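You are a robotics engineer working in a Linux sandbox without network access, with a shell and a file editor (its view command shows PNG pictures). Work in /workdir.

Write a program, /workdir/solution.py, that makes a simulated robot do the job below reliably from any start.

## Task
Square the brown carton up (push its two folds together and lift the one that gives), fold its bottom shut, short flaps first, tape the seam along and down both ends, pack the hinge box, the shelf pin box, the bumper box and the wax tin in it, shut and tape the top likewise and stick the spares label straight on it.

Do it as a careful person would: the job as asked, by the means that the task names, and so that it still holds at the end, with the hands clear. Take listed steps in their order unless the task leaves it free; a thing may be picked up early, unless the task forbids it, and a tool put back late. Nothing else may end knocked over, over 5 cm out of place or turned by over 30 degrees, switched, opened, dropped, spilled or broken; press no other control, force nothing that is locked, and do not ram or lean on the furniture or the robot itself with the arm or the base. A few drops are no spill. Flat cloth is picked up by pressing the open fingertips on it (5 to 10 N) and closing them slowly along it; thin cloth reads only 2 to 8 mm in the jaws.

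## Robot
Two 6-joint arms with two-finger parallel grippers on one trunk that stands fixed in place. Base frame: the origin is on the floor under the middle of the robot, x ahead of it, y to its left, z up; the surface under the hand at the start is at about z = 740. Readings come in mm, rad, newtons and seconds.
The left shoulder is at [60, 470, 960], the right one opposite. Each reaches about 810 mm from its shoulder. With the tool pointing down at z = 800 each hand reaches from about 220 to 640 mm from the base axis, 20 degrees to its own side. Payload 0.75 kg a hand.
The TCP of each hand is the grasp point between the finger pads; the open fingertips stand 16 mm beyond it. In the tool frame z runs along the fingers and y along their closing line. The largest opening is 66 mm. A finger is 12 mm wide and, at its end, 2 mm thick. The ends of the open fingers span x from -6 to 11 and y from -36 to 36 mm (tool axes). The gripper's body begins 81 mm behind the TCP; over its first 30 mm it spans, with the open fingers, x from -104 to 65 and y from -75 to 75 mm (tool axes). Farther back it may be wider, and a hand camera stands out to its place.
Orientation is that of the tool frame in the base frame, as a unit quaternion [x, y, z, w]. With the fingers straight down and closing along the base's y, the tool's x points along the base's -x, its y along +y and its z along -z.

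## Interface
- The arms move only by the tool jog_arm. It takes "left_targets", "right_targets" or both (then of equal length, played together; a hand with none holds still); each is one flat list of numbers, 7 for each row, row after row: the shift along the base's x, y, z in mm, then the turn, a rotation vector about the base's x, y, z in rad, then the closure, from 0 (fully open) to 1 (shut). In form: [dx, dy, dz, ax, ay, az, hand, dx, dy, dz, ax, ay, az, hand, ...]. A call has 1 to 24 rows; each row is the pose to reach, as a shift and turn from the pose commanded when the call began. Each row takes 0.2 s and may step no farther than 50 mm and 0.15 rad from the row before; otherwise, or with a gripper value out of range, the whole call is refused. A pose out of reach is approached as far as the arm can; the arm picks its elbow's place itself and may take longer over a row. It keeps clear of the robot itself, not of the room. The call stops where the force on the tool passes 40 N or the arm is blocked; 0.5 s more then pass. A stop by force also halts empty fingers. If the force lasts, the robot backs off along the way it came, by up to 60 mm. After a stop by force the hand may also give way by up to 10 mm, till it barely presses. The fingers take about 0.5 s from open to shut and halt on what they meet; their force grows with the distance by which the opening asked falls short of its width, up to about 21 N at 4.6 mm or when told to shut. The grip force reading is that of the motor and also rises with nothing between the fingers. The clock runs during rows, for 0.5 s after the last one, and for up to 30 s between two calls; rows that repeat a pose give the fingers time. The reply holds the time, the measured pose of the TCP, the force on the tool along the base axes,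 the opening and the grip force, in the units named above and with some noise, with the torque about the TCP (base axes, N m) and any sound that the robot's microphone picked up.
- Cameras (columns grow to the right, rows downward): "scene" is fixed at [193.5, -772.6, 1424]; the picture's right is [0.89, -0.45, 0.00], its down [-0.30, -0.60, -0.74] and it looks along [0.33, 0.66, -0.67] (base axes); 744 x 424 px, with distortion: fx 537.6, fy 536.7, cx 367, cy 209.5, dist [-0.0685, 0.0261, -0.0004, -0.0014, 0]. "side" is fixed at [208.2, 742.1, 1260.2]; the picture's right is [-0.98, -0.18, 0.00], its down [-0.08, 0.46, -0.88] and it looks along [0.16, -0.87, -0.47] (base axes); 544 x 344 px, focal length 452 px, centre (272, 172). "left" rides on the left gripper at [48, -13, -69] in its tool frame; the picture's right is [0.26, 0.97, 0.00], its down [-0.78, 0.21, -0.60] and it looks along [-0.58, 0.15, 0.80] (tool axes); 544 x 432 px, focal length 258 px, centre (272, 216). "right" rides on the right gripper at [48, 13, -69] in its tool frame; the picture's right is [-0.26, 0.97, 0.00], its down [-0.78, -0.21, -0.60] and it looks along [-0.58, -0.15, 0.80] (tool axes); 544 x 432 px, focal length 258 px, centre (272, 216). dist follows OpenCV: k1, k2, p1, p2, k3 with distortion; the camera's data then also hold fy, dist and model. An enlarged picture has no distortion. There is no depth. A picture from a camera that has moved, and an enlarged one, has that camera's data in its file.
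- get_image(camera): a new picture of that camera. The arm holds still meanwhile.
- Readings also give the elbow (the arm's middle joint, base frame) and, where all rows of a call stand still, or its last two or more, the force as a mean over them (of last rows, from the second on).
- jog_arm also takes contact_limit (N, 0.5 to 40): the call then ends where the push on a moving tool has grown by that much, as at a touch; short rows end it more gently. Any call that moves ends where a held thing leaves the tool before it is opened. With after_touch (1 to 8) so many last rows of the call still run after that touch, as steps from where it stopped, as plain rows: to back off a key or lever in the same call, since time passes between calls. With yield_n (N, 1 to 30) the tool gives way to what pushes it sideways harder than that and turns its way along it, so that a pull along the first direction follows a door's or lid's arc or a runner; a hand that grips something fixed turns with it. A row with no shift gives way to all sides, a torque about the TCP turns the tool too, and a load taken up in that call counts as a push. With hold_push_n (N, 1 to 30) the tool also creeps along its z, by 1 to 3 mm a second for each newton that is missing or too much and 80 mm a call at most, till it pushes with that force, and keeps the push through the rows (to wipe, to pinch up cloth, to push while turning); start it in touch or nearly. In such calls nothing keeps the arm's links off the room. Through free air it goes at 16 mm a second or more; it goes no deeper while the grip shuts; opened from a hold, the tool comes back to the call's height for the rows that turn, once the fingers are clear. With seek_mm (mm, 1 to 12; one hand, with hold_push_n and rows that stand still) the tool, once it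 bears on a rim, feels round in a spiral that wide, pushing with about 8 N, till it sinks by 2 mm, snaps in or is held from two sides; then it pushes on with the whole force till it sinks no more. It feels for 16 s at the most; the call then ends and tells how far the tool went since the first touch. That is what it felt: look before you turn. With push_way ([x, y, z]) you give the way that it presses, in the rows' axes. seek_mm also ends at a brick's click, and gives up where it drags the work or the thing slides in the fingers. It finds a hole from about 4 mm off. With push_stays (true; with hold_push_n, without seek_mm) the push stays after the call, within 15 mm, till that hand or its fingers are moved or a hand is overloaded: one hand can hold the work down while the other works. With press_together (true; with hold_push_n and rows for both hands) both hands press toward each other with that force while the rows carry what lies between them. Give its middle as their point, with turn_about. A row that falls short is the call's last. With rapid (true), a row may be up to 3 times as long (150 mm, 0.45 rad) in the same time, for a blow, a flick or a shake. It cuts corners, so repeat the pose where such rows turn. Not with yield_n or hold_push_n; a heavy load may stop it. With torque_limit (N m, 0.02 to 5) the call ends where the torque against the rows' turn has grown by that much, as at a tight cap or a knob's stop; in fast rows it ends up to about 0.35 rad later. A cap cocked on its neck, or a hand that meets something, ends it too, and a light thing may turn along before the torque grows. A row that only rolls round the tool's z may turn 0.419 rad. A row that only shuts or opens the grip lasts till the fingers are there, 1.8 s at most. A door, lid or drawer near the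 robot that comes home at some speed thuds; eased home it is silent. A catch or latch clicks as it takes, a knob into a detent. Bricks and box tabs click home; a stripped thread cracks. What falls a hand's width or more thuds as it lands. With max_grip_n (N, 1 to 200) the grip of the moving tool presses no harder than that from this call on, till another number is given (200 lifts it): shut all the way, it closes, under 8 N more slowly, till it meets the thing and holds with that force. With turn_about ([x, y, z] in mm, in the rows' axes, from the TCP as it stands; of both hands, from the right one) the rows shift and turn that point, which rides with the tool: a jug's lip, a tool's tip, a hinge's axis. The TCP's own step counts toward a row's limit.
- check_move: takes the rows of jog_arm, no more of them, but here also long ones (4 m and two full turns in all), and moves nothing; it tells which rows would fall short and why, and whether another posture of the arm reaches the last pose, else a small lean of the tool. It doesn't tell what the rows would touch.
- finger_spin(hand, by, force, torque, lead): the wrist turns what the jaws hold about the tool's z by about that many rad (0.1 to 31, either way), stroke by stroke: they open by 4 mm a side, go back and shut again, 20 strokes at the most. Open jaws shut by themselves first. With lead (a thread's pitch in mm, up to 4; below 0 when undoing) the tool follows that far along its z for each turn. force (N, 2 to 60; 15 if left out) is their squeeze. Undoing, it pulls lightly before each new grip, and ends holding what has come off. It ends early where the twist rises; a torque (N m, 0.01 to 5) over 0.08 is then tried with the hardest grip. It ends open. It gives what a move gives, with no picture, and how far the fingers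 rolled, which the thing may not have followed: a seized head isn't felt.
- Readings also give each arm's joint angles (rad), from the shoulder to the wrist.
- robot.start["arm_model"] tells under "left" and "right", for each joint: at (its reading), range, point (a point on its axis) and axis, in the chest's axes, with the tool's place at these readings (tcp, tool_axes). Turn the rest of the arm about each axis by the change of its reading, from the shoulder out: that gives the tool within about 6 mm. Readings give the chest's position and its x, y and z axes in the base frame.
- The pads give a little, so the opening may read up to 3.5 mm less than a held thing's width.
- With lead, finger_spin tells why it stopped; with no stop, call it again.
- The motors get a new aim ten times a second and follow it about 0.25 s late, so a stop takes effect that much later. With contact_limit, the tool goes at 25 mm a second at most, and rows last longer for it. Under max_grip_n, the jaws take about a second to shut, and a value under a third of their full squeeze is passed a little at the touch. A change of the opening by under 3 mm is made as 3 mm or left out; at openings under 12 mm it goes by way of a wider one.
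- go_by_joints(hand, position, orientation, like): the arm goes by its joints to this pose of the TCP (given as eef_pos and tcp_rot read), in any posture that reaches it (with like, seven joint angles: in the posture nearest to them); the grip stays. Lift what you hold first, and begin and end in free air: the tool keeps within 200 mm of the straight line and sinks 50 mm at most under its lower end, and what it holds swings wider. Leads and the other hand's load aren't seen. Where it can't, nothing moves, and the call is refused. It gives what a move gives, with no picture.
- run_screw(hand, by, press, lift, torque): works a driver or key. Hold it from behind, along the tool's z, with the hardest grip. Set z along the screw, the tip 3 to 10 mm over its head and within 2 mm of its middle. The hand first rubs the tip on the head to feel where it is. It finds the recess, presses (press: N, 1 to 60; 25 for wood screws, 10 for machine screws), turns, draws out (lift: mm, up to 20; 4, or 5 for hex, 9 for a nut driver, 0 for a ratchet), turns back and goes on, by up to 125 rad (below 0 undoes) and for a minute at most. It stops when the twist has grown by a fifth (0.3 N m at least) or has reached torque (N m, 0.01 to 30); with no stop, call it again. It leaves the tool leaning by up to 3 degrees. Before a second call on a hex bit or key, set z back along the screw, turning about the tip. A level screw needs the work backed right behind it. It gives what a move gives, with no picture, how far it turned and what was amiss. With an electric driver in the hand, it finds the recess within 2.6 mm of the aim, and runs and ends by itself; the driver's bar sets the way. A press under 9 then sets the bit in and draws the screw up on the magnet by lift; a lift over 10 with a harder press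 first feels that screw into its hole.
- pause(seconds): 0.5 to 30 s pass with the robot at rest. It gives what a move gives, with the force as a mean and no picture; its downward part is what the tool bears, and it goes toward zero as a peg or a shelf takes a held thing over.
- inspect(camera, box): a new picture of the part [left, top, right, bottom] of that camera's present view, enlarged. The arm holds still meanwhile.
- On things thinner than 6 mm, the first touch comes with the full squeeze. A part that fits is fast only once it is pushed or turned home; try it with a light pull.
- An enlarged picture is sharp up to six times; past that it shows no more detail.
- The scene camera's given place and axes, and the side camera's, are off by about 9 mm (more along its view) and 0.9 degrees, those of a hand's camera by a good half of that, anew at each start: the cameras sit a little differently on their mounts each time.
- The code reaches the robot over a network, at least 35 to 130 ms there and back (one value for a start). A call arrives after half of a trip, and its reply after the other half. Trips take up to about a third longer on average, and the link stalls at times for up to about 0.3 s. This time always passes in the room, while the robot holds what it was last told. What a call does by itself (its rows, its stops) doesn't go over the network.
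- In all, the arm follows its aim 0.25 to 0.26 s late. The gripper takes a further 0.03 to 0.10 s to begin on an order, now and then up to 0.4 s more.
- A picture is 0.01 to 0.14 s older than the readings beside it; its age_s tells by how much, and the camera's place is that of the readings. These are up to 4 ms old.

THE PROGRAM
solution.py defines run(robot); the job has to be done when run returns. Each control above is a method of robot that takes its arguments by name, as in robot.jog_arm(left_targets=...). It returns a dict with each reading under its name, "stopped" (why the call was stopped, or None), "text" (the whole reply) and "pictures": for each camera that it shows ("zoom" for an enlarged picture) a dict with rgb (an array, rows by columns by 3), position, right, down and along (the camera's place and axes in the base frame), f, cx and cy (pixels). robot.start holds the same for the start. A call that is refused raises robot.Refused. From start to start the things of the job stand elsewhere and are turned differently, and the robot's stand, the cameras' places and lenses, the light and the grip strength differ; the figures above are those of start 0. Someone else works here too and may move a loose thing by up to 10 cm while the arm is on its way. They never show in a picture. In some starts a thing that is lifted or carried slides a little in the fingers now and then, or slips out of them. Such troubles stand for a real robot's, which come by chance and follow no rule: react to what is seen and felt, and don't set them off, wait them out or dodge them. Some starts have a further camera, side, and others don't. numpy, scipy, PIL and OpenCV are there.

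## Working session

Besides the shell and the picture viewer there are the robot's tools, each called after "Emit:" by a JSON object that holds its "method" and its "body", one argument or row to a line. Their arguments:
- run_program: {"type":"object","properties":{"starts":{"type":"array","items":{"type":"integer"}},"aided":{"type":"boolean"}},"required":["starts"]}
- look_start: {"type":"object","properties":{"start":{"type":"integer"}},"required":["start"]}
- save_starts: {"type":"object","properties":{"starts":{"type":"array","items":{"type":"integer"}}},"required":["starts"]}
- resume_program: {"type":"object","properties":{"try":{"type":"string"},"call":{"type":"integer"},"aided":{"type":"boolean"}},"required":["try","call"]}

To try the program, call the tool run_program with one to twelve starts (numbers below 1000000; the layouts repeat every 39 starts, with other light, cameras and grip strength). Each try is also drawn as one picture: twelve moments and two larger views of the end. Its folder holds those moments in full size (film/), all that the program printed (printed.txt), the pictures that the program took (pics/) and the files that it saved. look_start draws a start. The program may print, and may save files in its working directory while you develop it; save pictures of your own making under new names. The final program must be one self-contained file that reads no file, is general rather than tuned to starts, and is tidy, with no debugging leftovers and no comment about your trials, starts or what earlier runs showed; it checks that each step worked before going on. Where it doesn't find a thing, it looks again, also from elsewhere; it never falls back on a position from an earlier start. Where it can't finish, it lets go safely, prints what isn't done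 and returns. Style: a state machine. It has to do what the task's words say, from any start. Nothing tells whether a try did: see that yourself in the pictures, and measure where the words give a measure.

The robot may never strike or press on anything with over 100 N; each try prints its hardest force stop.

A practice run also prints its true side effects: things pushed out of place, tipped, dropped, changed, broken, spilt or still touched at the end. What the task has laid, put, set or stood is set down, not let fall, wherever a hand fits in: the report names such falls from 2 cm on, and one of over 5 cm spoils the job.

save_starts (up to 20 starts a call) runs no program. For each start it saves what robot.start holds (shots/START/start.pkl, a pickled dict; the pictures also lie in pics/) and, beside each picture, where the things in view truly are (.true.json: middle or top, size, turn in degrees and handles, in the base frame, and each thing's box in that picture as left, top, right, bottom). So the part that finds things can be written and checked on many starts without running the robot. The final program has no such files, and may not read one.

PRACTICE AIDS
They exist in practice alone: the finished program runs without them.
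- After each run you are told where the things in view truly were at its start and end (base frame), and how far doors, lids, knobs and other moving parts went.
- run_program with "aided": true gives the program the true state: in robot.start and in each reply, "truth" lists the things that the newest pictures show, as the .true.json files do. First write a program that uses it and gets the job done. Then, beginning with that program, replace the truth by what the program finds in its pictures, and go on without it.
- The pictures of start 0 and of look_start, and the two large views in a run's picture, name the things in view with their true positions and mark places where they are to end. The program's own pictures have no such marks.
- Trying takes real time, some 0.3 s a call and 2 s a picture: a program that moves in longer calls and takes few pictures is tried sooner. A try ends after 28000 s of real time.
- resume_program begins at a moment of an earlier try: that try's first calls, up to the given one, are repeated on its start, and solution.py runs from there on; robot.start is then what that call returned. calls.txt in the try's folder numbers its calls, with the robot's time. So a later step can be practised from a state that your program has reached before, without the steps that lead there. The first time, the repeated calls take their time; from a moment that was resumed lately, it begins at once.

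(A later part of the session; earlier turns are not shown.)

```bash
cd /workdir && cat src/a_core.py src/b_vision.py
```

```text
import copy
import itertools
from collections import Counter, namedtuple
from contextlib import suppress

import cv2
import numpy as np
from scipy.spatial.transform import Rotation

LEFT, RIGHT = "left", "right"
HANDS = (LEFT, RIGHT)
SIDE = {LEFT: 1, RIGHT: -1}
TABLE = 740.0


class Failure(Exception):
    """A step did not work."""


class Stopped(Failure):
    """The robot ended a move by itself: it met something, or lost what it held."""


# ------------------------------------------------------------------ geometry

def vec(*values):
    return np.array(values, float)


EX, EY, EZ = np.eye(3)
ZERO = np.zeros(3)
DOWN = np.diag([-1.0, 1.0, -1.0])


def unit(v):
    return np.asarray(v, float) / np.linalg.norm(v)


def turn(rotvec):
    return cv2.Rodrigues(np.asarray(rotvec, float))[0]


def turn_of(matrix):
    return Rotation.from_matrix(matrix).as_rotvec()


def rx(degrees):
    return turn(EX * np.radians(degrees))


def ry(degrees):
    return turn(EY * np.radians(degrees))


def rz(degrees):
    return turn(EZ * np.radians(degrees))


def frame(z, y):
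    """Axes with this z and a y as near as can be to the given one."""
    z = unit(z)
    y = unit(y - z * np.dot(y, z))
    return np.column_stack([np.cross(y, z), y, z])


def heading(v):
    return np.degrees(np.arctan2(v[1], v[0]))


def wrap(angle, period=2 * np.pi):
    return (angle + period / 2) % period - period / 2


def blend(a, b, k):
    """The pose at the share k of the way from pose a to pose b."""
    return a[0] + k * (b[0] - a[0]), turn(k * turn_of(b[1] @ a[1].T)) @ a[1]


def apart(a, b):
    """Distance and angle between two poses."""
    return np.linalg.norm(a[0] - b[0]), np.arccos(np.clip((np.trace(a[1].T @ b[1]) - 1) / 2, -1, 1))


def dense(way):
    """A way of poses with more poses in between."""
    poses = way[:1]
    for a, b in zip(way, way[1:]):
        distance, angle = apart(a, b)
        poses += [blend(a, b, k) for k in np.linspace(0, 1, 2 + int(max(distance / 35, angle / 0.25)))[1:]]
    return poses


def shifted(pose, shift):
    return pose[0] + shift, pose[1]


def lean(back, degrees):
    """Tool axes that lean from upright toward a level direction, with the camera underneath."""
    return frame(-EZ - np.tan(np.radians(degrees)) * back, np.cross(back, EZ))


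def tip_at(point, R, x=10.0, y=0.0):
    """The pose with these axes that brings a point of the fingertips' plane to a place."""
    return point - R @ vec(x, y, 16), R


def eye(target, distance, azimuth, tilt, roll=0):
    """The pose from which a hand's camera sees a target from this side, past the fingertips."""
    sight = lean(rz(azimuth) @ EX, tilt) @ rz(roll)
    R = sight @ ry(22)
    return target - distance * sight[:, 2] - R @ vec(48, 0, -69), R


def held(pose, hold):
    """Where the hand is if a thing has this pose; hold is the hand's pose in the thing's frame."""
    return pose[0] + pose[1] @ hold[0], pose[1] @ hold[1]


def closure(opening):
    return float(np.clip(1 - opening / 66, 0, 1))


def inverse(pose):
    return -pose[1].T @ pose[0], pose[1].T


# ---------------------------------------------------------------------- arms

class Arm:
    """Kinematics, calibration and servo model of one arm.

    Joint vectors are motor readings. The robot's rows refer to the nominal
    chain; `pose` and `solve` refer to the calibrated one."""

    UPPER, FORE, HAND = np.hypot(60, 300), 300.0, 199.7
    LIMITS = np.array([[-3.05, -1.81, 0.55, -3.05, -1.83, -3.05], [3.05, 1.22, 3.0, 3.05, 2.19, 3.05]])
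    STIFFNESS = vec(65, 400, 400, 70, 120, 50)
    SAG = vec(0, 0.0023, 0.0023, 0.013, 0.009, 0.006)
    STICTION = vec(0.004, 0.009, 0.007, 0.004, 0.002, 0.004)
    TOOL = np.array([[0.0, 0, 1], [0, 1, 0], [-1, 0, 0]])

    def __init__(self, hand):
        self.hand = hand
        self.sense = -SIDE[hand]
        self.shoulder = vec(60, 470 * SIDE[hand], 960)
        self.errors = np.zeros(18)  # joint offsets, base shift and tilt, camera shift and tilt
        self.q = self.command = self.goal = None
        self.slip = np.zeros(6)
        self.grip = 0.0
        self.load = ZERO
        self.carried = np.zeros((0, 3))  # points on what the hand holds
        self.table_tone = None

    @property
    def aim(self):
        return self.pose(self.goal)

    def unload(self):
        self.load, self.carried = ZERO, np.zeros((0, 3))

    def chain(self, q):
        """Nominal TCP, tool axes, and each joint's point and axis."""
        s = self.sense
        points, axes, at, R = [], [], self.shoulder, np.eye(3)
        links = ((s * EZ, q[0], ZERO), (EY, q[1], vec(60, 0, 300)), (EY, q[2] - np.pi / 2, self.FORE * EX),
                 (s * EX, q[3], ZERO), (EY, q[4], ZERO), (s * EX, q[5], self.HAND * EX))
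        for axis, angle, link in links:
            points.append(at)
            axes.append(R @ axis)
            R = R @ turn(axis * angle)
            at = at + R @ link
        return at, R @ self.TOOL, np.array(points), np.array(axes)

    def pose(self, q=None, errors=None):
        e = self.errors if errors is None else errors
        p, R = self.chain((self.q if q is None else q) + e[:6])[:2]
        tilt = turn(e[9:12])
        return self.shoulder + e[6:9] + tilt @ (p - self.shoulder), tilt @ R

    def solutions(self, p, R):
        """The two wrist postures for a pose; none if it is out of reach."""
        tilt = turn(self.errors[9:12])
        R = tilt.T @ R
        w = tilt.T @ (p - self.shoulder - self.errors[6:9]) - R[:, 2] * self.HAND
        cos_elbow = (w @ w - self.UPPER ** 2 - self.FORE ** 2) / (2 * self.UPPER * self.FORE)
        if abs(cos_elbow) > 1:
            return []
        elbow, bend, waist = np.arccos(cos_elbow), np.arctan2(60, 300), np.arctan2(w[1], w[0])
        lift = (np.arctan2(np.hypot(w[0], w[1]), w[2]) - bend
                - np.arctan2(self.FORE * np.sin(elbow), self.UPPER + self.FORE * np.cos(elbow)))
        M = (turn(EZ * waist) @ turn(EY * (lift + elbow + bend - np.pi / 2))).T @ R @ self.TOOL.T
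        s = self.sense
        return [wrap(vec(s * waist, lift, elbow + bend, s * np.arctan2(k * M[1, 0], -k * M[2, 0]),
                         k * np.arccos(np.clip(M[0, 0], -1, 1)), s * np.arctan2(k * M[0, 1], k * M[0, 2]))
                     - self.errors[:6]) for k in (1, -1)]

    def track(self, poses, q):
        """Joint angles along poses, going on from q without a jump; None if out of reach."""
        out = []
        for p, R in poses:
            options = [q + wrap(s - q) for s in self.solutions(p, R)]
            if not options:
                return None
            q = min(options, key=lambda s: np.abs(s - q).sum())
            out.append(q)
        return np.array(out)

    def margin(self, Q):
        """How far a joint track stays from the joint limits and from the straight wrist."""
        if Q is None:
            return -9.0
        Q = np.atleast_2d(Q)
        return min((Q - self.LIMITS[0]).min(), (self.LIMITS[1] - Q).min(), (Q[:, 4] * np.sign(Q[0, 4])).min() - 0.1)

    def between(self, postures):
        """A joint track through postures, in steps that fit into a row each."""
        track = [postures[0]]
        for a, b in zip(postures, postures[1:]):
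            poses = [self.chain(q)[:2] for q in np.linspace(a, b, 7)]
            rows = max(6 * max(d / 42, angle / 0.135) for d, angle in map(apart, poses, poses[1:]))
            track += list(np.linspace(a, b, int(max(rows, np.abs(b - a).max() / 0.2)) + 2)[1:])
        return np.array(track)

    def lead(self, q, force=ZERO):
        """How far the command must run ahead of q against gravity and friction, and to exert a force."""
        p, R, points, axes = self.chain(q)
        elbow, wrist = points[2], points[3]
        masses = ((0.8, (self.shoulder + elbow) / 2, 2), (0.9, (elbow + wrist) / 2, 3), (0.3, wrist, 3),
                  (0.75, p + R @ vec(-15, 0, -110), 6))
        weight = sum(9.81e-3 * m * np.cross(axes, c - points)[:, 2] * (np.arange(6) < n) for m, c, n in masses)
        push = np.cross(axes, p - points) @ (force + self.load) / 1000
        return self.SAG * weight + self.STICTION * self.slip + push / self.STIFFNESS


class Rig:
    """The robot in the calibrated frame."""

    def __init__(self, robot):
        self.robot = robot
        self.arms = {h: Arm(h) for h in HANDS}
        self.reply = None
        self.read(robot.start)
        for arm in self.arms.values():
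            self.rebase(arm)

    def read(self, reply):
        if "left_joint angles" not in reply:
            return reply
        self.reply = reply
        for h, arm in self.arms.items():
            arm.q = np.delete(np.array(reply[h + "_joint angles"], float), 2)
        return reply

    @staticmethod
    def rebase(arm):
        """The hand is free: what it was told follows from where it is."""
        arm.command = arm.q + arm.lead(arm.q)
        arm.goal = arm.q

    def pose(self, hand):
        return self.arms[hand].pose()

    def force(self, hand):
        return np.array(self.reply[hand + "_wrist_force"], float)

    def opening(self, hand):
        return self.reply[hand + "_opening"]

    def play(self, commands, **options):
        """Send joint commands, equally many for each hand."""
        poses = {h: [self.arms[h].chain(q)[:2] for q in [self.arms[h].command, *Q]] for h, Q in commands.items()}
        limit = 2.9 if options.get("rapid") else 0.97
        rows = {h: [] for h in commands}
        for i in range(len(next(iter(commands.values())))):
            gaps = [apart(P[i], P[i + 1]) for P in poses.values()]
            n = max(1, int(np.ceil(max(max(d / 50, a / 0.15) for d, a in gaps) / limit)))
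            for h, P in poses.items():
                rows[h] += [blend(P[i], P[i + 1], k / n) for k in range(1, n + 1)]
        origin = {h: P[0] for h, P in poses.items()}
        for first in range(0, len(next(iter(rows.values()))), 24):
            targets = {}
            for h, P in rows.items():
                p0, R0 = origin[h]
                part = P[first:first + 24]
                targets[h + "_targets"] = [float(x) for p, R in part
                                           for x in (*(p - p0), *turn_of(R @ R0.T), self.arms[h].grip)]
                origin[h] = part[-1]
            stopped = self.read(self.robot.jog_arm(**targets, **options))["stopped"]
            if stopped:
                for h in commands:
                    self.arms[h].command = self.arms[h].goal = self.arms[h].q
                raise Stopped(stopped)
        for h, Q in commands.items():
            self.arms[h].command = Q[-1]

    def follow(self, tracks, forces=None, free=True, rest=1, **options):
        """Run joint tracks. forces: what each hand is to exert, one vector or one for each point of its track."""
        commands = {}
        for h, Q in tracks.items():
            arm = self.arms[h]
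            F = np.broadcast_to((forces or {}).get(h, ZERO), (len(Q), 3))
            last, out = arm.goal if forces and h in forces else arm.q, []
            for q, f in zip(Q, F):
                arm.slip, last = np.clip(arm.slip + (q - last) / 0.002, -1, 1), q
                out.append(q + arm.lead(q, f))
            commands[h] = out + out[-1:] * rest
        self.play(commands, **options)
        for h, Q in tracks.items():
            if free and not forces:
                self.rebase(self.arms[h])
            self.arms[h].goal = Q[-1]

    def move(self, ways, step=35.0, forces=None, **options):
        """Move in straight lines through waypoints (pose lists of equal length), the hands in step.

        forces: for each hand one vector, or one for the start and one for each waypoint."""
        ways = {h: [self.arms[h].aim, *way] for h, way in ways.items()}
        shares = []
        for i in range(len(next(iter(ways.values()))) - 1):
            gaps = [apart(way[i], way[i + 1]) for way in ways.values()]
            n = max(1, int(np.ceil(max(max(d / step, a / min(0.13, step / 150)) for d, a in gaps))))
            shares += [(i, k / n) for k in range(1, n + 1)]
        tracks, pushes = {}, {}
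        for h, way in ways.items():
            arm = self.arms[h]
            tracks[h] = arm.track([blend(way[i], way[i + 1], k) for i, k in shares], arm.q)
            if tracks[h] is None or (tracks[h] < arm.LIMITS[0] - 0.02).any() or (tracks[h] > arm.LIMITS[1] + 0.02).any():
                raise Failure(f"the {h} arm cannot reach {np.round(way[-1][0])}")
            if forces and h in forces:
                F = np.broadcast_to(forces[h], (len(way), 3))
                pushes[h] = np.array([F[i] + k * (F[i + 1] - F[i]) for i, k in shares])
        self.follow(tracks, pushes, **options)
        for h in ways.keys() - pushes.keys():
            if apart(self.pose(h), ways[h][-1])[0] > 35:
                raise Failure(f"the {h} hand is held up")

    def place(self, goals, within=2.0, tries=2, **options):
        """Bring free hands to poses and correct what is left."""
        for _ in range(tries + 1):
            self.move({h: [goal] for h, goal in goals.items()}, **options)
            gaps = {h: apart(self.pose(h), goal) for h, goal in goals.items()}
            goals = {h: goal for h, goal in goals.items() if gaps[h][0] > within or gaps[h][1] > within / 100}
            if not goals:
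                return

    def lift_off(self, shifts, step=15):
        """Stop pressing, so that nothing is dragged along, and then move the hands by shifts from where they are."""
        for h in shifts:
            self.arms[h].goal = self.arms[h].q
        self.move({h: [shifted(self.pose(h), shift) for shift in (ZERO, *way)] for h, way in shifts.items()}, step)

    def sweep(self, routes):
        """Go by the joints through postures, which is for free air only; a straight wrist is passed in one quick row."""
        for _ in range(3):
            for h, arm in ((h, self.arms[h]) for h in routes):
                route = [arm.q, *routes[h]]
                while flips := [i for i in range(1, len(route)) if route[i - 1][4] * route[i][4] < 0]:
                    before, after = route[flips[0] - 1:flips[0] + 1]
                    near = before + (after - before) * before[4] / (before[4] - after[4])
                    near[4] = 0.21 * np.sign(before[4])
                    self.interpolate({h: [*route[1:flips[0]], near]})
                    self.follow({h: [arm.q - 2 * near[4] * np.eye(6)[4]]}, rapid=True)
                    route = [after, *route[flips[0]:]]
                routes[h] = route[1:]
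            self.interpolate(routes)
            routes = {h: route[-1:] for h, route in routes.items() if np.abs(self.arms[h].q - route[-1]).max() > 0.25}
            if not routes:
                return
        raise Failure("an arm did not get to its posture")

    def interpolate(self, routes):
        tracks = {h: self.arms[h].between([self.arms[h].q, *route])[1:] for h, route in routes.items()}
        rows = max(map(len, tracks.values()))
        self.follow({h: Q[np.minimum(np.arange(rows), len(Q) - 1)] for h, Q in tracks.items()})

    def grip(self, closures, **options):
        for h, closure in closures.items():
            self.arms[h].grip = closure
        self.play({h: [self.arms[h].command] * 2 for h in closures}, **options)


# ------------------------------------------------------------------ pictures

def corners(*spans):
    """The corners of the box with these spans along x, y and z."""
    return np.array(list(itertools.product(*spans)), float)


def drum(x, y, radius, heights):
    """Points round an upright cylinder."""
    return np.array([(x + radius * np.cos(a), y + radius * np.sin(a), z)
                     for a in np.linspace(0, 2 * np.pi, 24, endpoint=False) for z in heights])


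def finger(opening, side):
    """Points that enclose one finger, in the tool frame."""
    inner = side * opening / 2
    return np.vstack([corners((-3, 10), (inner, inner + side * 3), (16,)),
                      corners((-36, 25), (inner, inner + side * 38), (-62,))])


SHADES = (  # colour, and the mean and spread of warmth and of distance from green, against the table's
    ("table", (0.03, 0.0), (0.11, 0.04)), ("grey", (0.01, 0.165), (0.09, 0.04)), ("card", (0.35, 0.14), (0.09, 0.045)),
    ("tape", (0.8, 0.07), (0.13, 0.08)), ("tape", (1.22, -0.02), (0.15, 0.07)),
    ("yellow", (1.15, -0.5), (0.3, 0.15)), ("yellow", (0.55, -0.17), (0.13, 0.06)),
    ("blue", (-0.55, 0.17), (0.13, 0.09)), ("red", (0.55, 0.72), (0.2, 0.15)), ("green", (-0.02, -0.4), (0.15, 0.08)))


class View:
    """A picture of a hand camera, placed by the arm's calibration."""

    def __init__(self, arm, picture, opening):
        self.arm, self.q, self.opening = arm, arm.q, opening
        self.rgb, self.f, self.centre = picture["rgb"], picture["f"], vec(picture["cx"], picture["cy"]) - 0.5
        p, R = arm.chain(arm.q)[:2]
        axes = Rotation.from_matrix(np.column_stack([picture[k] for k in ("right", "down", "along")])).as_matrix()
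        self.mount = R.T @ (picture["position"] - p), R.T @ axes
        self.settle()

    def placed(self, errors):
        p, R = self.arm.pose(self.q, errors)
        return p + R @ (self.mount[0] + errors[12:15]), R @ turn(errors[15:18]) @ self.mount[1]

    def settle(self):
        """Take the arm's present calibration over."""
        self.at, self.axes = self.placed(self.arm.errors)
        self.shares, self.known = None, {}
        p, R = self.arm.pose(self.q)
        self.hidden = cv2.dilate(self.paint([p + finger(self.opening, s) @ R.T for s in (1, -1)]), np.ones((15, 15))) > 0

    def project(self, points):
        local = (points - self.at) @ self.axes
        return self.centre + self.f * local[..., :2] / np.maximum(local[..., 2:], 5)

    def rays(self, pixels):
        """Unit directions in the camera's own axes."""
        local = np.insert((pixels - self.centre) / self.f, 2, 1, axis=-1)
        return local / np.linalg.norm(local, axis=-1, keepdims=True)

    def outlines(self, solids):
        """The outlines of convex solids, as far as they are in front of the camera, in sixteenths of a pixel."""
        for points in solids:
            depth = (points - self.at) @ self.axes[:, 2] - 10
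            if depth.max() <= 0:
                continue
            if depth.min() < 0:
                near, far = points[depth <= 0], points[depth > 0, None]
                share = depth[depth > 0, None] / (depth[depth > 0, None] - depth[depth <= 0])
                points = np.vstack([far[:, 0], (far + share[..., None] * (near - far)).reshape(-1, 3)])
            yield cv2.convexHull((self.project(points) * 16).round().astype(np.int32))

    def paint(self, solids):
        """A mask of what these convex solids cover."""
        mask = np.zeros(self.rgb.shape[:2], np.uint8)
        for outline in self.outlines(solids):
            cv2.fillConvexPoly(mask, outline, 1, shift=4)
        return mask

    def tones(self):
        """For each pixel: how warm it is, how far from green, and how bright, all as logarithms."""
        r, g, b = np.moveaxis(np.log(cv2.GaussianBlur(self.rgb.astype(np.float32), (0, 0), 0.8) + 6), 2, 0)
        r = r + np.interp(r, np.log((250, 258)), (0, 0.1)).astype(np.float32)  # red at the top of its range is brighter than it reads
        return np.dstack([0.6 * (r - g) - 0.8 * (b - g), 0.8 * (r - g) + 0.6 * (b - g), (r + g + b) / 3])

    def evidence(self, own, maybe=()):
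        """1 where a pixel has one of the own colours, -1 where it has not, 0 where that tells nothing."""
        if self.shares is None:
            tones = self.tones() - self.arm.table_tone
            cost = np.array([(((tones[..., :2] - mean) / spread) ** 2).sum(2) for _, mean, spread in SHADES], np.float32)
            odds, self.shares = np.exp((cost.min(0) - cost) / 2), {}
            for (colour, *_), share in zip(SHADES, (odds / odds.sum(0)).astype(np.float16)):
                self.shares[colour] = self.shares.get(colour, 0) + share
            grey, bright = self.shares.pop("grey"), np.clip(tones[..., 2] / 0.2 + 0.5, 0, 1)
            self.shares.update(white=grey * bright, dark=grey * (1 - bright))
            self.lit = np.clip((tones[..., 2] + 1.9) / 0.4, 0, 1) * ~self.hidden
        if (own, maybe) not in self.known:
            plus, zero = (sum(self.shares[c].astype(np.float32) for c in group) for group in (own, maybe))
            self.known[own, maybe] = ((2 * plus + zero - 1) * self.lit).astype(np.float32)
        return self.known[own, maybe]

    def total(self, solids, image):
        """The sum of an image over what the solids cover."""
        outlines = list(self.outlines(solids))
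        if not outlines:
            return 0.0
        points = np.vstack(outlines)[:, 0] // 16
        low = np.maximum(points.min(0) - 1, 0)
        part = image[low[1]:max(points[:, 1].max() + 2, 0), low[0]:max(points[:, 0].max() + 2, 0)]
        if not part.size:
            return 0.0
        mask = np.zeros(part.shape, np.uint8)
        for outline in outlines:
            cv2.fillConvexPoly(mask, outline - low * 16, 1, shift=4)
        return cv2.mean(part, mask)[0] * cv2.countNonZero(mask)

    def from_above(self, image, grid):
        """An image of this view resampled at a grid of points; zero where they are not seen."""
        pixels = self.project(grid).astype(np.float32)
        pixels[(grid - self.at) @ self.axes[:, 2] < 50] = -99
        return cv2.remap(image, pixels, None, cv2.INTER_LINEAR)


def level_grid(xs, ys, z):
    return np.dstack([*np.meshgrid(xs, ys, indexing="ij"), np.full((len(xs), len(ys)), z)])


# --------------------------------------------------------------- calibration

def features(view):
    """Pixels and descriptors of features, found in the picture as it is and as seen from above."""
    sift, pitch = cv2.SIFT_create(contrastThreshold=0.012), 0.8
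    grey, clear = cv2.cvtColor(view.rgb, cv2.COLOR_RGB2GRAY), (~view.hidden).astype(np.uint8)
    grid = level_grid(np.arange(200, 820, pitch), np.arange(-600, 400, pitch), TABLE + 10)
    near = np.linalg.norm(grid - view.at, axis=2) < 600
    pixels, descriptors = [], []
    for flat in (False, True):
        image, mask = grey, clear
        if flat:
            image, mask = view.from_above(grey, grid), cv2.erode(view.from_above(clear, grid) * near, np.ones((9, 9)))
        points, found = sift.detectAndCompute(image, mask)
        if points:
            spots = np.array([point.pt for point in points]) - 0.25
            pixels.append(view.project(grid[0, 0] + pitch * spots[:, ::-1] @ np.eye(2, 3)) if flat else spots)
            descriptors.append(np.sqrt(found / found.sum(1, keepdims=True)))
    return (np.vstack(pixels), np.vstack(descriptors)) if pixels else None


def matches(views):
    """Features seen twice: the two views' numbers and the two pixels of each."""
    found, rows = [features(view) for view in views], []
    for i, j in itertools.combinations([k for k, f in enumerate(found) if f and len(f[0]) > 20], 2):
        likeness = found[i][1] @ found[j][1].T
        best = likeness.argmax(1)
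        second, first = (1 - np.partition(likeness, -2, 1)[:, -2:]).T
        keep = (first < 0.64 * second) & (likeness.argmax(0)[best] == np.arange(len(best)))
        a, b = found[i][0][keep], found[j][0][best[keep]]
        if len(a) >= 12:
            flat = [(u - views[k].centre) / views[k].f for k, u in ((i, a), (j, b))]
            fits = cv2.findEssentialMat(*flat, np.eye(3), cv2.RANSAC, 0.999, 1.5 / views[i].f)[1]
            if fits is not None and fits.sum() >= 12:
                rows += [(i, j, *u, *v) for u, v, ok in zip(a, b, fits.ravel()) if ok]
    rows = np.array(rows).reshape(-1, 6)
    return rows[:, :2].astype(int), rows[:, 2:].reshape(-1, 2, 2)


def calibrate(views):
    """Find the errors of both arms from what their cameras saw twice; returns the points seen."""
    pairs, pixels = matches(views)
    if len(pairs) < 600:
        raise Failure("the cameras see too little to calibrate the arms")
    spread = np.repeat([0.012, 0.05, 2.5, 0.009, 6.0, 0.011], 3)
    rays, owners = views[0].rays(pixels), [HANDS.index(view.arm.hand) for view in views]

    def sights(x):
        errors = x.reshape(2, -1) * spread
        at, axes = map(np.array, zip(*[view.placed(errors[k]) for view, k in zip(views, owners)]))
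        return at[pairs], np.einsum("nkij,nkj->nki", axes[pairs], rays)

    def misses(x):
        at, way = sights(x)
        base = at[:, 1] - at[:, 0]
        return (views[0].f * (np.cross(way[:, 0], way[:, 1]) * base).sum(1)
                / np.linalg.norm(np.cross(base[:, None], way), axis=(1, 2)))

    x = np.zeros(36)
    for scale in (30, 20, 20, 10, 10, 5, 5, 3, 2, 2, 1, 1, 1, 0.7, 0.7):
        miss = misses(x)
        slopes = np.array([misses(x + 1e-4 * d) - miss for d in np.eye(36)]) / 1e-4
        weights = 0.5 / (1 + (miss / scale) ** 2) ** 2 / scale ** 2
        x = x - np.linalg.solve(slopes * weights @ slopes.T + np.eye(36), slopes @ (weights * miss) + x)
    good = np.abs(misses(x)) < 1
    if good.mean() < 0.5:
        raise Failure("the calibration of the arms does not fit the pictures")
    for view, k in zip(views, owners):
        view.arm.errors = x.reshape(2, -1)[k] * spread
        view.settle()
    at, way = (a[good] for a in sights(x))
    wide = (way[:, 0] * way[:, 1]).sum(1) < np.cos(0.3)
    across = np.eye(3) - way[wide, :, :, None] * way[wide, :, None, :]
    return np.linalg.solve(across.sum(1), np.einsum("nkij,nkj->ni", across, at[wide])[..., None])[..., 0]


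def table_tone(views):
    """The colour of the table as this camera renders it."""
    patch = [corners((260, 600), (-550, 300), (TABLE,))]
    tones = np.vstack([view.tones()[(view.paint(patch) > 0) & ~view.hidden][::7] for view in views])
    tone = vec(0.03, -0.16, 0)
    for _ in range(5):
        tone = np.median(tones[(np.abs(tones - tone)[:, :2] < (0.2, 0.06)).all(1)], axis=0)
    return tone.astype(np.float32)


# ------------------------------------------------------------ finding things

def placed(solids, x, y, yaw, z=TABLE):
    """Solids given about their foot, put at a place."""
    R = rz(yaw)
    return [vec(x, y, z) + points @ R.T for points in solids]


def climb(score, start, steps, rounds=5):
    """Pattern search for the top of a score; the steps halve in each round."""
    x, steps = np.array(start, float), np.array(steps, float)
    best = score(x)
    for _ in range(rounds):
        for _ in range(12):
            before = x
            for step in np.diag(steps)[steps > 0]:
                for trial in (x + step, x - step):
                    if (value := score(trial)) > best:
                        x, best = trial, value
                        break
            if x is before:
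                break
            if (value := score(2 * x - before)) > best:
                x, best = 2 * x - before, value
        steps = steps / 2
    return x, best


def fit(views, shape, colours, starts, steps, rounds=5, backdrop=None, inertia=0):
    """The values for which shape(*values) covers the colours best, and how well it does, from -1 to 1.

    With a backdrop, only the pixels in front of that solid count.
    inertia: how many pixels it takes to draw a value one unit away from the first start."""
    images = [view.evidence(*colours) * (1 if backdrop is None else view.paint([backdrop])) for view in views]

    def score(values):
        solids = shape(*values)
        return sum(view.total(solids, image) for view, image in zip(views, images)) - (inertia * np.abs(values - expected)).sum()

    expected = vec(*starts[0])
    starts = sorted(np.array(starts, float), key=score, reverse=True)[:3]
    rough = max((climb(score, start, steps, 2) for start in starts), key=lambda result: result[1])[0]
    values, best = climb(score, rough, np.array(steps) / 4, rounds - 2)
    seen = sum(view.total(shape(*values), np.abs(image)) for view, image in zip(views, images))
    return values, best / max(seen, 150)


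def likely_places(views, solids, colours, yaws, region):
    """For each yaw, the place within the region where the top of a thing matches the pictures best."""
    pitch, top = 4.0, max(points[:, 2].max() for points in solids)
    grid = level_grid(np.arange(60, 860, pitch), np.arange(-860, 620, pitch), TABLE + top)
    plan = sum(view.from_above(view.evidence(*colours), grid) for view in views)
    plan /= 0.5 + sum(view.from_above(np.abs(view.evidence(*colours)), grid) for view in views)
    allowed = region(grid[..., :2])
    reach = int(max(np.hypot(*points[:, :2].T).max() for points in solids) / pitch) + 1
    places = []
    for yaw in yaws:
        kernel = np.zeros((2 * reach + 1,) * 2, np.float32)
        for points in solids:
            outline = ((points @ rz(yaw).T)[:, 1::-1] / pitch + reach).round().astype(np.int32)
            cv2.fillConvexPoly(kernel, cv2.convexHull(outline), 1)
        match = np.where(allowed, cv2.filter2D(plan, -1, kernel, borderType=cv2.BORDER_CONSTANT), -np.inf)
        places.append((*grid.reshape(-1, 3)[match.argmax(), :2], yaw))
    return places
```

```bash
cd /workdir && cat src/c_world.py src/d_worker.py
```

```text
# --------------------------------------------------------------------- world

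class Box(namedtuple("Box", "centre axes half")):
    SIGNS = corners((-1, 1), (-1, 1), (-1, 1))

    @classmethod
    def spanning(cls, *spans):
        low, high = np.array(spans, float).T
        return cls((low + high) / 2, np.eye(3), (high - low) / 2)

    def moved(self, p, R):
        return Box(p + R @ self.centre, R @ self.axes, self.half)

    def points(self, pitch=None):
        """The corners, or points all over the faces."""
        signs = self.SIGNS
        if pitch:
            signs = corners(*[np.linspace(-1, 1, 2 + int(2 * h / pitch)) for h in self.half])
            signs = signs[np.abs(signs).max(1) == 1]
        return self.centre + (signs * self.half) @ self.axes.T


def distances(points, boxes):
    """How far each point is from the nearest box, up to 80 mm; below zero inside one."""
    nearest = np.full(points.shape[:-1], 80.0)
    cloud = points.reshape(-1, 3)
    low, high = cloud.min(0) - 80, cloud.max(0) + 80
    for box in boxes:
        extent = np.abs(box.axes) @ box.half
        if (box.centre + extent < low).any() or (box.centre - extent > high).any():
            continue
        out = np.abs((points - box.centre) @ box.axes) - box.half
        nearest = np.minimum(nearest, np.linalg.norm(np.maximum(out, 0), axis=-1) + np.minimum(out.max(-1), 0))
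    return nearest


TRUNK = Box.spanning((-200, 184), (-560, 560), (0, 833))
TOP = Box.spanning((100, 1000), (-1200, 600), (0, TABLE))
HAND_BODY = np.vstack([Box.spanning(*spans).points(22) for spans in (
    ((-35, 35), (-75, 75), (-97, -72)), ((38, 64), (-34, 34), (-94, -68)),
    ((-115, -40), (-21, 21), (-132, -88)), ((-38, 38), (-38, 38), (-180, -97)))])


def finger_points(opening):
    """Points on the fingers, in the tool frame."""
    return np.array([(x, side * (opening / 2 + y), z) for side in (1, -1) for z in np.linspace(16, -60, 7)
                     for x in (-3 - 0.36 * (16 - z), 10 + 0.16 * (16 - z)) for y in (0, 3 + 0.36 * (16 - z))])


class Table:
    """The outline of the table top."""

    def __init__(self, views):
        grid = level_grid(np.arange(188, 900, 4.0), np.arange(-900, 620, 4.0), TABLE)
        votes = sum(view.from_above(np.maximum(view.evidence(("table",)), 0), grid) for view in views)
        mask = cv2.morphologyEx((votes > 0.9).astype(np.uint8), cv2.MORPH_OPEN, np.ones((5, 5)))
        _, labels, stats, _ = cv2.connectedComponentsWithStats(mask)
        cells = grid[(mask > 0) & (stats[labels, cv2.CC_STAT_AREA] > 400)]
        if len(cells) < 3000:
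            raise Failure("the table was not found")
        self.outline = cv2.convexHull(cells[:, :2].astype(np.float32))[:, 0].astype(float)
        self.top = np.insert(self.outline, 2, TABLE, axis=1)
        self.front = np.arange(188, 400.0)[np.argmax(self.inside(corners(np.arange(188, 400), (-150,))) > 0)]

    def inside(self, points):
        """How far points lie inside the outline."""
        sides = np.roll(self.outline, -1, 0) - self.outline
        normals = sides[:, ::-1] * (-1, 1) / np.linalg.norm(sides, axis=1, keepdims=True)
        return (points[..., :2] @ normals.T - (self.outline * normals).sum(1)).min(-1)


class Thing:
    """A rigid thing that stands on the table: what shows of it in which colours, and the room it takes."""

    def __init__(self, name, solids, colours, bulk, yaws, area):
        self.name, self.solids, self.colours, self.bulk, self.yaws = name, solids, colours, bulk, yaws
        self.area = np.array(area, float).T
        self.place, self.foot = None, TABLE

    def pose(self, place=None):
        """Where it is, or how it would stand on the table at a place."""
        x, y, yaw = self.place if place is None else place
        return vec(x, y, self.foot if place is None else TABLE), rz(yaw)

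    def boxes(self, place=None):
        return [box.moved(*self.pose(place)) for box in self.bulk]

    def shape(self, x, y, yaw):
        return placed(self.solids, x, y, yaw, self.foot)

    def refit(self, views, starts=None):
        """Take the place over that these views show near the known one, if they show the thing well."""
        place, quality = fit(views, self.shape, self.colours, starts or [self.place], (5, 5, 6 * (len(self.yaws) > 1)))
        if quality > 0.35:
            self.place = place
        return quality > 0.35

    def search(self, views, table, near=None):
        """Find the thing anywhere in its part of the table, or so near to where it was."""
        low, high = (self.place[:2] - near, self.place[:2] + near) if near else self.area

        def region(points):
            return (table.inside(points) > 0) & ((points >= low) & (points <= high)).all(-1)

        self.foot = TABLE
        return self.refit(views, likely_places(views, self.solids, self.colours, self.yaws, region))


class Good(Thing):
    """One of the things to pack; its long side is its x."""

    def __init__(self, name, colour, length, width, height, is_round=False):
        self.size, self.is_round = vec(length, width, height), is_round
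        box = Box(EZ * height / 2, np.eye(3), self.size / 2 - vec(2, 2, 0) * is_round)
        solid = drum(0, 0, width / 2, (0, height)) if is_round else box.points()
        super().__init__(name, [solid], ((colour,), ("white",)), [box], [0] if is_round else range(0, 180, 15),
                         ((180, 720), (-330, 600)))


class Feeder(Thing):
    """The block from which the label stands out toward the robot."""

    def __init__(self):
        super().__init__("label feeder", [corners((-59, 59), (-60, 60), (0, 73))], (("dark",), ("white",)),
                         [Box.spanning((-59, 59), (-60, 60), (0, 75)), Box.spanning((-92, -55), (-46, 46), (66, 84))],
                         range(-45, 46, 15), ((440, 760), (-160, 320)))

    def refit(self, views, starts=None):
        found = super().refit(views, starts)
        if found:
            self.place[2] = wrap(self.place[2] - 4, 90) + 4  # its outline is square
        return found


class Label(Thing):
    """The label. Its x points away from the end by which it is taken."""

    HEIGHT = 75.0  # on the feeder

    def __init__(self):
        super().__init__("label", [corners((-57, 57), (-38, 38), (self.HEIGHT,))], (("white",), ("dark",)), [],
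                         range(-45, 46, 15), ((400, 760), (-160, 320)))
        self.hold = None  # the pose of the holding hand in its frame
        self.spot, self.stuck = None, False

    def refit_hold(self, views, hand):
        """Take over how the label sits in the jaws of a hand with this pose; False if it is not there."""
        def pinch(x, y, yaw):
            return vec(x - 44, y, 0) + rz(yaw) @ vec(44, 0, 0), rz(yaw)

        def shape(x, y, yaw, droop):
            p, R = held(held(hand, inverse(self.hold)), pinch(x, y, yaw))
            bends = np.radians(droop * vec(0, 0.5, 0.85, 1))
            spine = np.cumsum([vec(-57, 0, 0), *(vec(13, 34, 34, 33) * [np.cos(bends), 0 * bends, -np.sin(bends)]).T], axis=0)
            return [p + (spine[i:i + 2, None] + np.outer((-38, 38), EY)).reshape(-1, 3) @ R.T for i in range(4)]

        values, quality = fit(views, shape, self.colours, corners((0,), (0,), (0,), (0, 15, 30)), (4, 4, 4, 6))
        self.debug = values, quality
        if quality > 0.45:
            self.hold = held(inverse(pinch(*values[:3])), self.hold)
        return quality > 0.45


class Flat(Thing):
    """The carton before it is squared up; its two folds lie at the ends of its y."""

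    def __init__(self):
        wedge = np.vstack([corners((-135, 135), (204,), (0, 7)), corners((-135, 135), (35, -204), (3, 13.5))])
        super().__init__("flat carton", [wedge], (("card",), ("dark",)), [Box.spanning((-137, 137), (-206, 206), (0, 14))],
                         range(-54, 55, 6), ((260, 660), (-520, 60)))


class Gun(Thing):
    """The tape gun. It lies on its side, with its x from the handle to the roller."""

    HANDLE = corners((-149, -23.5), (-28.5, -7.5), (14, 44))
    ROLL = (37.5, 9)
    RED = {False: [HANDLE, drum(*ROLL, 36.5, (54,))],  # upturned, its plate hides most of the hub
           True: [np.minimum(HANDLE, (-36, 0, 42)), np.minimum(drum(41, -50, 37, (57,)), (99, -65, 99))]}
    ROLLER, NOSE = vec(141.5, -50.5, 29), vec(153.5, -50.5, 0)
    HOLD, HANGING = vec(-58, -18, 17, 49), vec(-139, -18, 21, 90)  # for taping, and for turning it over
    PIVOT = vec(7, 0, 11)  # the point of the tool frame about which it swings in the jaws

    def __init__(self):
        bulk = [Box.spanning((-153, -20), (-30, -7), (0, 46)), Box.spanning((-30, 154), (-63, -10), (0, 58)),
                *(Box(vec(*self.ROLL, 29), rz(a), vec(54, 22, 29)) for a in range(0, 180, 45))]
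        super().__init__("tape gun", self.RED[False], (("red",), ()), bulk, range(0, 360, 10), ((220, 720), (-800, -250)))
        self.home, self.astray = None, False  # astray: the robot has left it elsewhere than at its home
        self.hold = None  # while it is held: where the jaws are on it, and how far it has swung down in them
        self.upturned = False

    def overturn(self, upturned):
        self.upturned, self.solids = upturned, self.RED[upturned]

    def search(self, views, table, near=None):
        """After a fall it may lie either way up and either way round its handle: what accounts for the most red counts."""
        if not self.astray:
            return super().search(views, table, near)
        known, found = self.place, [(0, self.place, self.upturned)]
        for upturned in (False, True):
            self.place = known
            self.overturn(upturned)
            if super().search(views, table, near):
                for start in (self.place, self.place + rz(self.place[2]) @ vec(-180, -36, 180)):
                    self.refit(views, [start])
                    red = sum(view.total(self.shape(*self.place), view.evidence(*self.colours)) for view in views)
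                    found.append((red, self.place, upturned))
        red, self.place, upturned = max(found, key=lambda item: item[0])
        self.overturn(upturned)
        return red > 0

    def hand(self, hold=None):
        """The pose of the holding hand in the gun's frame."""
        *point, swing = self.hold if hold is None else hold
        return vec(*point), ry(-swing) @ rz(180) @ DOWN

    def refit_hold(self, view):
        """Take over how the gun sits in the jaws from the holding hand's view, if that shows it well.

        The swing shows only faintly, so it is drawn toward the one that the gun was given."""
        handle, both = view.evidence(("red",), ("dark",)), view.evidence(("red", "tape"), ("dark", "card"))
        roll = drum(*self.ROLL, 54, (5, 53))

        def shape(hold):
            p, R = held(view.arm.pose(view.q), inverse(self.hand(hold)))
            return [p + points @ R.T for points in (self.HANDLE, roll)]

        def score(hold):
            return view.total(shape(hold)[:1], handle) + view.total(shape(hold), both) - 100 * abs(hold[3] - self.HOLD[3])

        starts = [vec(*self.hold[:3], swing) for swing in (self.HOLD[3], self.hold[3], 20, 40, 60)]
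        hold = climb(score, max(starts, key=score), (4, 1, 4, 4))[0]
        if view.total(shape(hold)[:1], handle) > 0.6 * view.total(shape(hold)[:1], np.abs(handle)) + 500:
            self.hold = hold


class Carton:
    """The carton as four walls and eight flaps.

    Its frame lies in the middle of the walls, y along the long ones and z toward the end that is worked on.
    Lying, that end faces the robot. Flap angles run from 0, in line with the wall, to 90, shut."""

    HALF = vec(87, 122, 50.5)  # to the middle of the board
    BOARD, FLAP, SHORT_HINGE = 3.5, 85.0, 46.0
    COLOURS = (("card",), ("dark", "tape", "yellow", "green", "blue", "red"))
    PIECES = ([(-124, z) for z in (-41, -26, -11)] + [(y, 0) for y in range(-110, 111, 20)]
              + [(124, z) for z in (-11, -26, -41)])

    def __init__(self):
        self.place = None
        self.lying, self.floored = True, False  # floored: the other end is shut
        self.shear = 90.0  # the angle between the walls
        self.short, self.long = np.zeros(2), np.zeros(2)  # left and right; far and near
        self.credit = np.zeros(len(self.PIECES))  # from 1 on, a piece counts as taped even if it does not look so

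    @property
    def across(self):
        """Whether it stands with its seam pointing at the robot."""
        return self.place is not None and self.place[2] < -45

    def pose(self, place=None, shear=None):
        x, y, yaw = self.place if place is None else place
        if self.lying:
            return vec(x, y, TABLE + 2 + 87 * np.sin(np.radians(shear or self.shear))), rz(yaw) @ ry(-90)
        return vec(x, y, TABLE + (52.5 if self.floored else 136)), rz(yaw)

    def point(self, x, y, z):
        p, R = self.pose()
        return p + R @ vec(x, y, z)

    def boxes(self, place=None, shear=None, flaps=None):
        across = rz((shear or self.shear) - 90)[:, 0]
        upper = [*self.long, *self.short] if flaps is None else flaps
        walls = [(s * 87 * across, s * EY, 122, 50.5) for s in (1, -1)]
        walls += [(s * 122 * EY, -s * across, 87, self.SHORT_HINGE) for s in (1, -1)]
        boxes = []
        for (middle, along, reach, hinge), angle in zip(walls, np.radians(upper)):
            out = np.cross(along, EZ)
            boxes.append(Box(middle, np.column_stack([along, EZ, out]), vec(reach + 1, 50.5, 1.75)))
            for end, bend in ((1, angle), (-1, np.pi / 2 * self.floored)):
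                way = end * np.cos(bend) * EZ - np.sin(bend) * out
                boxes.append(Box(middle + end * hinge * EZ + way * self.FLAP / 2,
                                 np.column_stack([along, way, np.cross(along, way)]), vec(reach - 2, self.FLAP / 2, 1.75)))
        pose = self.pose(place, shear)
        return [box.moved(*pose) for box in boxes]

    def taped(self, views, end=1):
        """For each piece of the tape's way over an end, from the right wall over the seam to the left wall:
        whether it looks warmer than the card on both sides of it."""
        axes, marks = self.pose()[1], np.zeros(len(self.PIECES), bool)
        for view in views:
            warmth, shown = view.tones()[..., 0], (~view.hidden).astype(np.float32)
            for i, (y, z) in enumerate(self.PIECES):
                normal, along = (np.sign(y) * axes[:, 1], axes[:, 2]) if z else (end * axes[:, 2], axes[:, 1])
                patch = self.point(0, y, end * (52.5 + z)) + corners((-12, 12), (-3, 3)) @ [axes[:, 0], along]
                patches = [[patch + x * axes[:, 0]] for x in (0, -45, 45)]
                areas = [view.total(solids, shown) for solids in patches]
                if unit(view.at - patch[0]) @ normal > 0.3 and min(areas[0], max(areas[1:])) > 8:
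                    middle, *sides = (view.total(solids, warmth * shown) / area for solids, area in zip(patches, areas) if area > 8)
                    marks[i] |= middle - np.mean(sides) > 0.11 and middle - max(sides) > 0.05
        return marks

    def refit(self, views, table):
        """Take over the state near the known one that these views show best.

        Returns how well it accounts for all the card that they show, up to 1."""
        def shape(*values, short=None):
            values = np.clip(values, *limits)
            return [box.points() for box in self.boxes(values[:3], values[3], [*values[4:], *(self.short if short is None else short)])]

        def cover(solids):
            return sum(view.total(solids, image) for view, image in zip(views, images))

        images = [view.evidence(*self.COLOURS) * view.paint([table.top]) for view in views]
        squaring = self.lying and not self.floored
        limits = ((0, -999, self.place[2] - 40, 2 if squaring else 70, -75, -75), (999, 999, self.place[2] + 40, 112, 90, 90))
        starts = [(*(self.place + shift), shear, *self.long) for shift in corners(*[(0, -40, 40, -80, 80)] * 2, (0,))
                  for shear in (self.shear, *[15, 50, 85] * squaring)] + [(*self.place, self.shear, *self.long * 0.6)]
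        steps = (8, 8, 4, 4 * (not self.floored), *[8 * (not self.lying)] * 2)
        values = np.clip(fit(views, shape, self.COLOURS, starts, steps, 5, table.top, vec(0, 0, 0, 5, 10, 10))[0], *limits)
        self.place, self.shear, self.long = values[:3], values[3], values[4:]
        if not self.lying:
            self.place[2] = wrap(self.place[2] + 45, 180) - 45
        if self.long[0] < 70:  # while it is open, the near flap shows only its edge or reaches out beyond the table
            self.long[1] = self.long[0]
        for i in np.flatnonzero(self.short > 60) if self.long[0] < 30 else ():  # do the flaps that were bent in stay there?
            options = [np.where(np.arange(2) == i, angle, self.short) for angle in (0, 30, 60)]
            gains = [cover(shape(*values, short=short)) - cover(shape(*values)) for short in options]
            if max(gains) > 400:
                self.short = options[np.argmax(gains)]
        around = [drum(*self.place[:2], 230, (TABLE, TABLE + 200))]
        return cover(shape(*values)) / max(sum(view.total(around, np.maximum(image, 0)) for view, image in zip(views, images)), 2000)


def level(arms, points, things):
    """Turn and shift both calibrations so that points seen on the tops of things get their known heights."""
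    middle, rows, misses = vec(420, -100, TABLE), [], []
    for thing in things:
        p, R = thing.pose()
        local, solid = (points - p) @ R, thing.solids[0]
        top = np.interp(local[:, 1], (35, 204), (13.5, 7)) if isinstance(thing, Flat) else solid[:, 2].max()
        miss = top - local[:, 2]
        on = (np.abs(local[:, :2]) < solid[:, :2].max(0) - 6).all(1) & (np.abs(miss) < 8)
        for side in (local[:, 1] > 0, local[:, 1] <= 0):
            if (on & side).sum() >= 10:
                x, y = points[on & side, :2].mean(0) - middle[:2]
                rows.append((1, y, -x))
                misses.append(np.median(miss[on & side]))
    priors = np.diag([1 / 4, 1 / 0.006, 1 / 0.006])
    lift, *tilt = np.linalg.lstsq(np.vstack([*rows, priors]), [*misses, 0, 0, 0], rcond=None)[0]
    for arm in arms:
        arm.errors[6:9] += lift * EZ + np.cross([*tilt, 0], arm.shoulder - middle)
        arm.errors[9:11] += tilt


# ------------------------------------------------------- moving among things

class Worker(Rig):
    """The robot with what it knows of the things around it."""

    PARK = vec(0, -0.1, 1.5, 0, 1.75, 0)

    def __init__(self, robot):
        super().__init__(robot)
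        self.things = []

    def obstacles(self, *without):
        return [TRUNK, *(box for thing in self.things if thing.place is not None and thing not in without
                         for box in thing.boxes())]

    def other_arm(self, hand):
        arm = self.arms[LEFT if hand == RIGHT else RIGHT]
        return [Box.spanning((-115, 65), (-75, 75), (-240, -60)).moved(*arm.pose()),
                Box.spanning((-25, 20), (-50, 50), (-60, 16)).moved(*arm.pose())]

    def clearance(self, hand, Q, boxes, grip=None):
        """For each posture: how far the hand, its load and the forearm stay from boxes, and the hand's body from the table."""
        arm = self.arms[hand]
        local = np.vstack([arm.carried, finger_points(66 * (1 - (arm.grip if grip is None else grip))), HAND_BODY])
        hands, forearms = [], []
        for q in Q:
            p, R = arm.pose(q)
            hands.append(p + local @ R.T)
            forearms.append(np.linspace(*arm.chain(q + arm.errors[:6])[2][2:4], 7))
        hands = np.array(hands)
        return np.min([distances(hands, boxes).min(1), distances(np.array(forearms), boxes).min(1) - 45,
                       hands[:, -len(HAND_BODY):, 2].min(1) - TABLE], axis=0)

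    def rate(self, hand, way, boxes=(), grip=None, start=None):
        """The best joint track along a way, and a mark: 1 is comfortable, 0 is the limit of what can be done."""
        arm, poses = self.arms[hand], dense(way)
        best = -9.0, None
        for q in arm.solutions(*poses[0]) if start is None else [start]:
            Q = arm.track(poses, q)
            mark = min(arm.margin(Q) / 0.15, 1)
            if mark > 0 and boxes:
                mark = min(mark, self.clearance(hand, Q, boxes, grip).min() / 10)
            mark -= 0.01 * np.abs(q - arm.q).sum()
            if mark > best[0]:
                best = mark, Q
        return best

    def choose(self, options, ways_of, boxes=(), grip=None, least=-0.1):
        """The first option that is comfortable for all hands that it gives a way, else the best; and the postures to begin in."""
        best = least, None, None
        for option in options:
            mark, postures = 1, {}
            for h, way in ways_of(option).items():
                own, Q = self.rate(h, way, boxes, grip)
                mark = min(mark, own)
                if mark <= best[0]:
                    break
                postures[h] = Q[0]
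            else:
                best = mark, option, postures
            if mark > 0.85:
                break
        if best[2] is None:
            raise Failure("the hands find no way to do this step")
        return best[1:]

    def raised(self, hand, q, height):
        """A posture above this one, drawn toward the shoulder as far as the reach demands."""
        arm = self.arms[hand]
        p, R = arm.pose(q)
        for back in (0, 40, 80, 120):
            Q = arm.track(dense([(p, R), (p + height * EZ + back * unit((arm.shoulder - p) * (1, 1, 0)), R)]), q)
            if arm.margin(Q) > 0:
                return Q[-1]
        return q

    def route(self, hand, goal):
        """Postures that lead to a goal clear of everything."""
        arm, boxes = self.arms[hand], [TOP, *self.obstacles(), *self.other_arm(hand)]
        wanted = min(22, self.clearance(hand, [arm.q, goal], boxes).min() - 2)
        best = -np.inf, None
        for up, down, via in ((0, 0, 0), (0, 80, 0), (80, 0, 0), (80, 80, 0), (0, 160, 0), (160, 0, 0), (160, 160, 0),
                              (0, 0, 1), (100, 100, 1), (240, 240, 0), (200, 200, 1)):
            route = [*[self.raised(hand, arm.q, up)] * (up > 0), *[self.PARK] * via,
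                     *[self.raised(hand, goal, down)] * (down > 0), goal]
            room = self.clearance(hand, arm.between([arm.q, *route]), boxes).min()
            if room >= wanted:
                return route
            best = max(best, (room, route), key=lambda item: item[0])
        if best[0] < min(0, wanted - 5):
            raise Failure(f"the {hand} arm finds no free way")
        return best[1]

    def travel(self, goals, grip=None):
        """Bring the arms into postures through free air."""
        for h in goals:
            if grip is not None:
                self.arms[h].grip = grip
        if goals:
            self.sweep({h: self.route(h, q) for h, q in goals.items()})

    def view(self, hand):
        return View(self.arms[hand], self.robot.get_image(camera=hand)["pictures"][hand], self.opening(hand))

    def look(self, target, distance, sights):
        """Pictures of a target; each hand takes the first of its sights (azimuth, tilt) that it can."""
        goals = {}
        for h, options in sights.items():
            options = itertools.product(options, (distance, 0.85 * distance, 1.15 * distance), (0, 180, 90, -90))
            goals |= self.choose(options, lambda o: {h: [eye(target, o[1], *o[0], o[2])]},
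                                 [TOP, *self.obstacles(), *self.other_arm(h)], 0)[1]
        self.travel(goals, 0)
        return [self.view(h) for h in sights]

    def park(self, *hands):
        self.travel({h: self.PARK for h in hands if np.abs(self.arms[h].q - self.PARK).max() > 0.1})

    def withdraw(self, hand):
        """Take a hand straight up, if it is down among the things."""
        arm = self.arms[hand]
        height = TABLE + 260 - arm.pose()[0][2]
        if height > 0:
            self.lift_off({hand: []})
            self.move({hand: [arm.pose(self.raised(hand, arm.q, min(height, 130)))]}, 20)

    def heard(self, sound):
        return sum(line.count(sound) for line in self.reply["text"].splitlines() if line.startswith("heard"))

    def wait(self, seconds):
        self.read(self.robot.pause(seconds=seconds))
```

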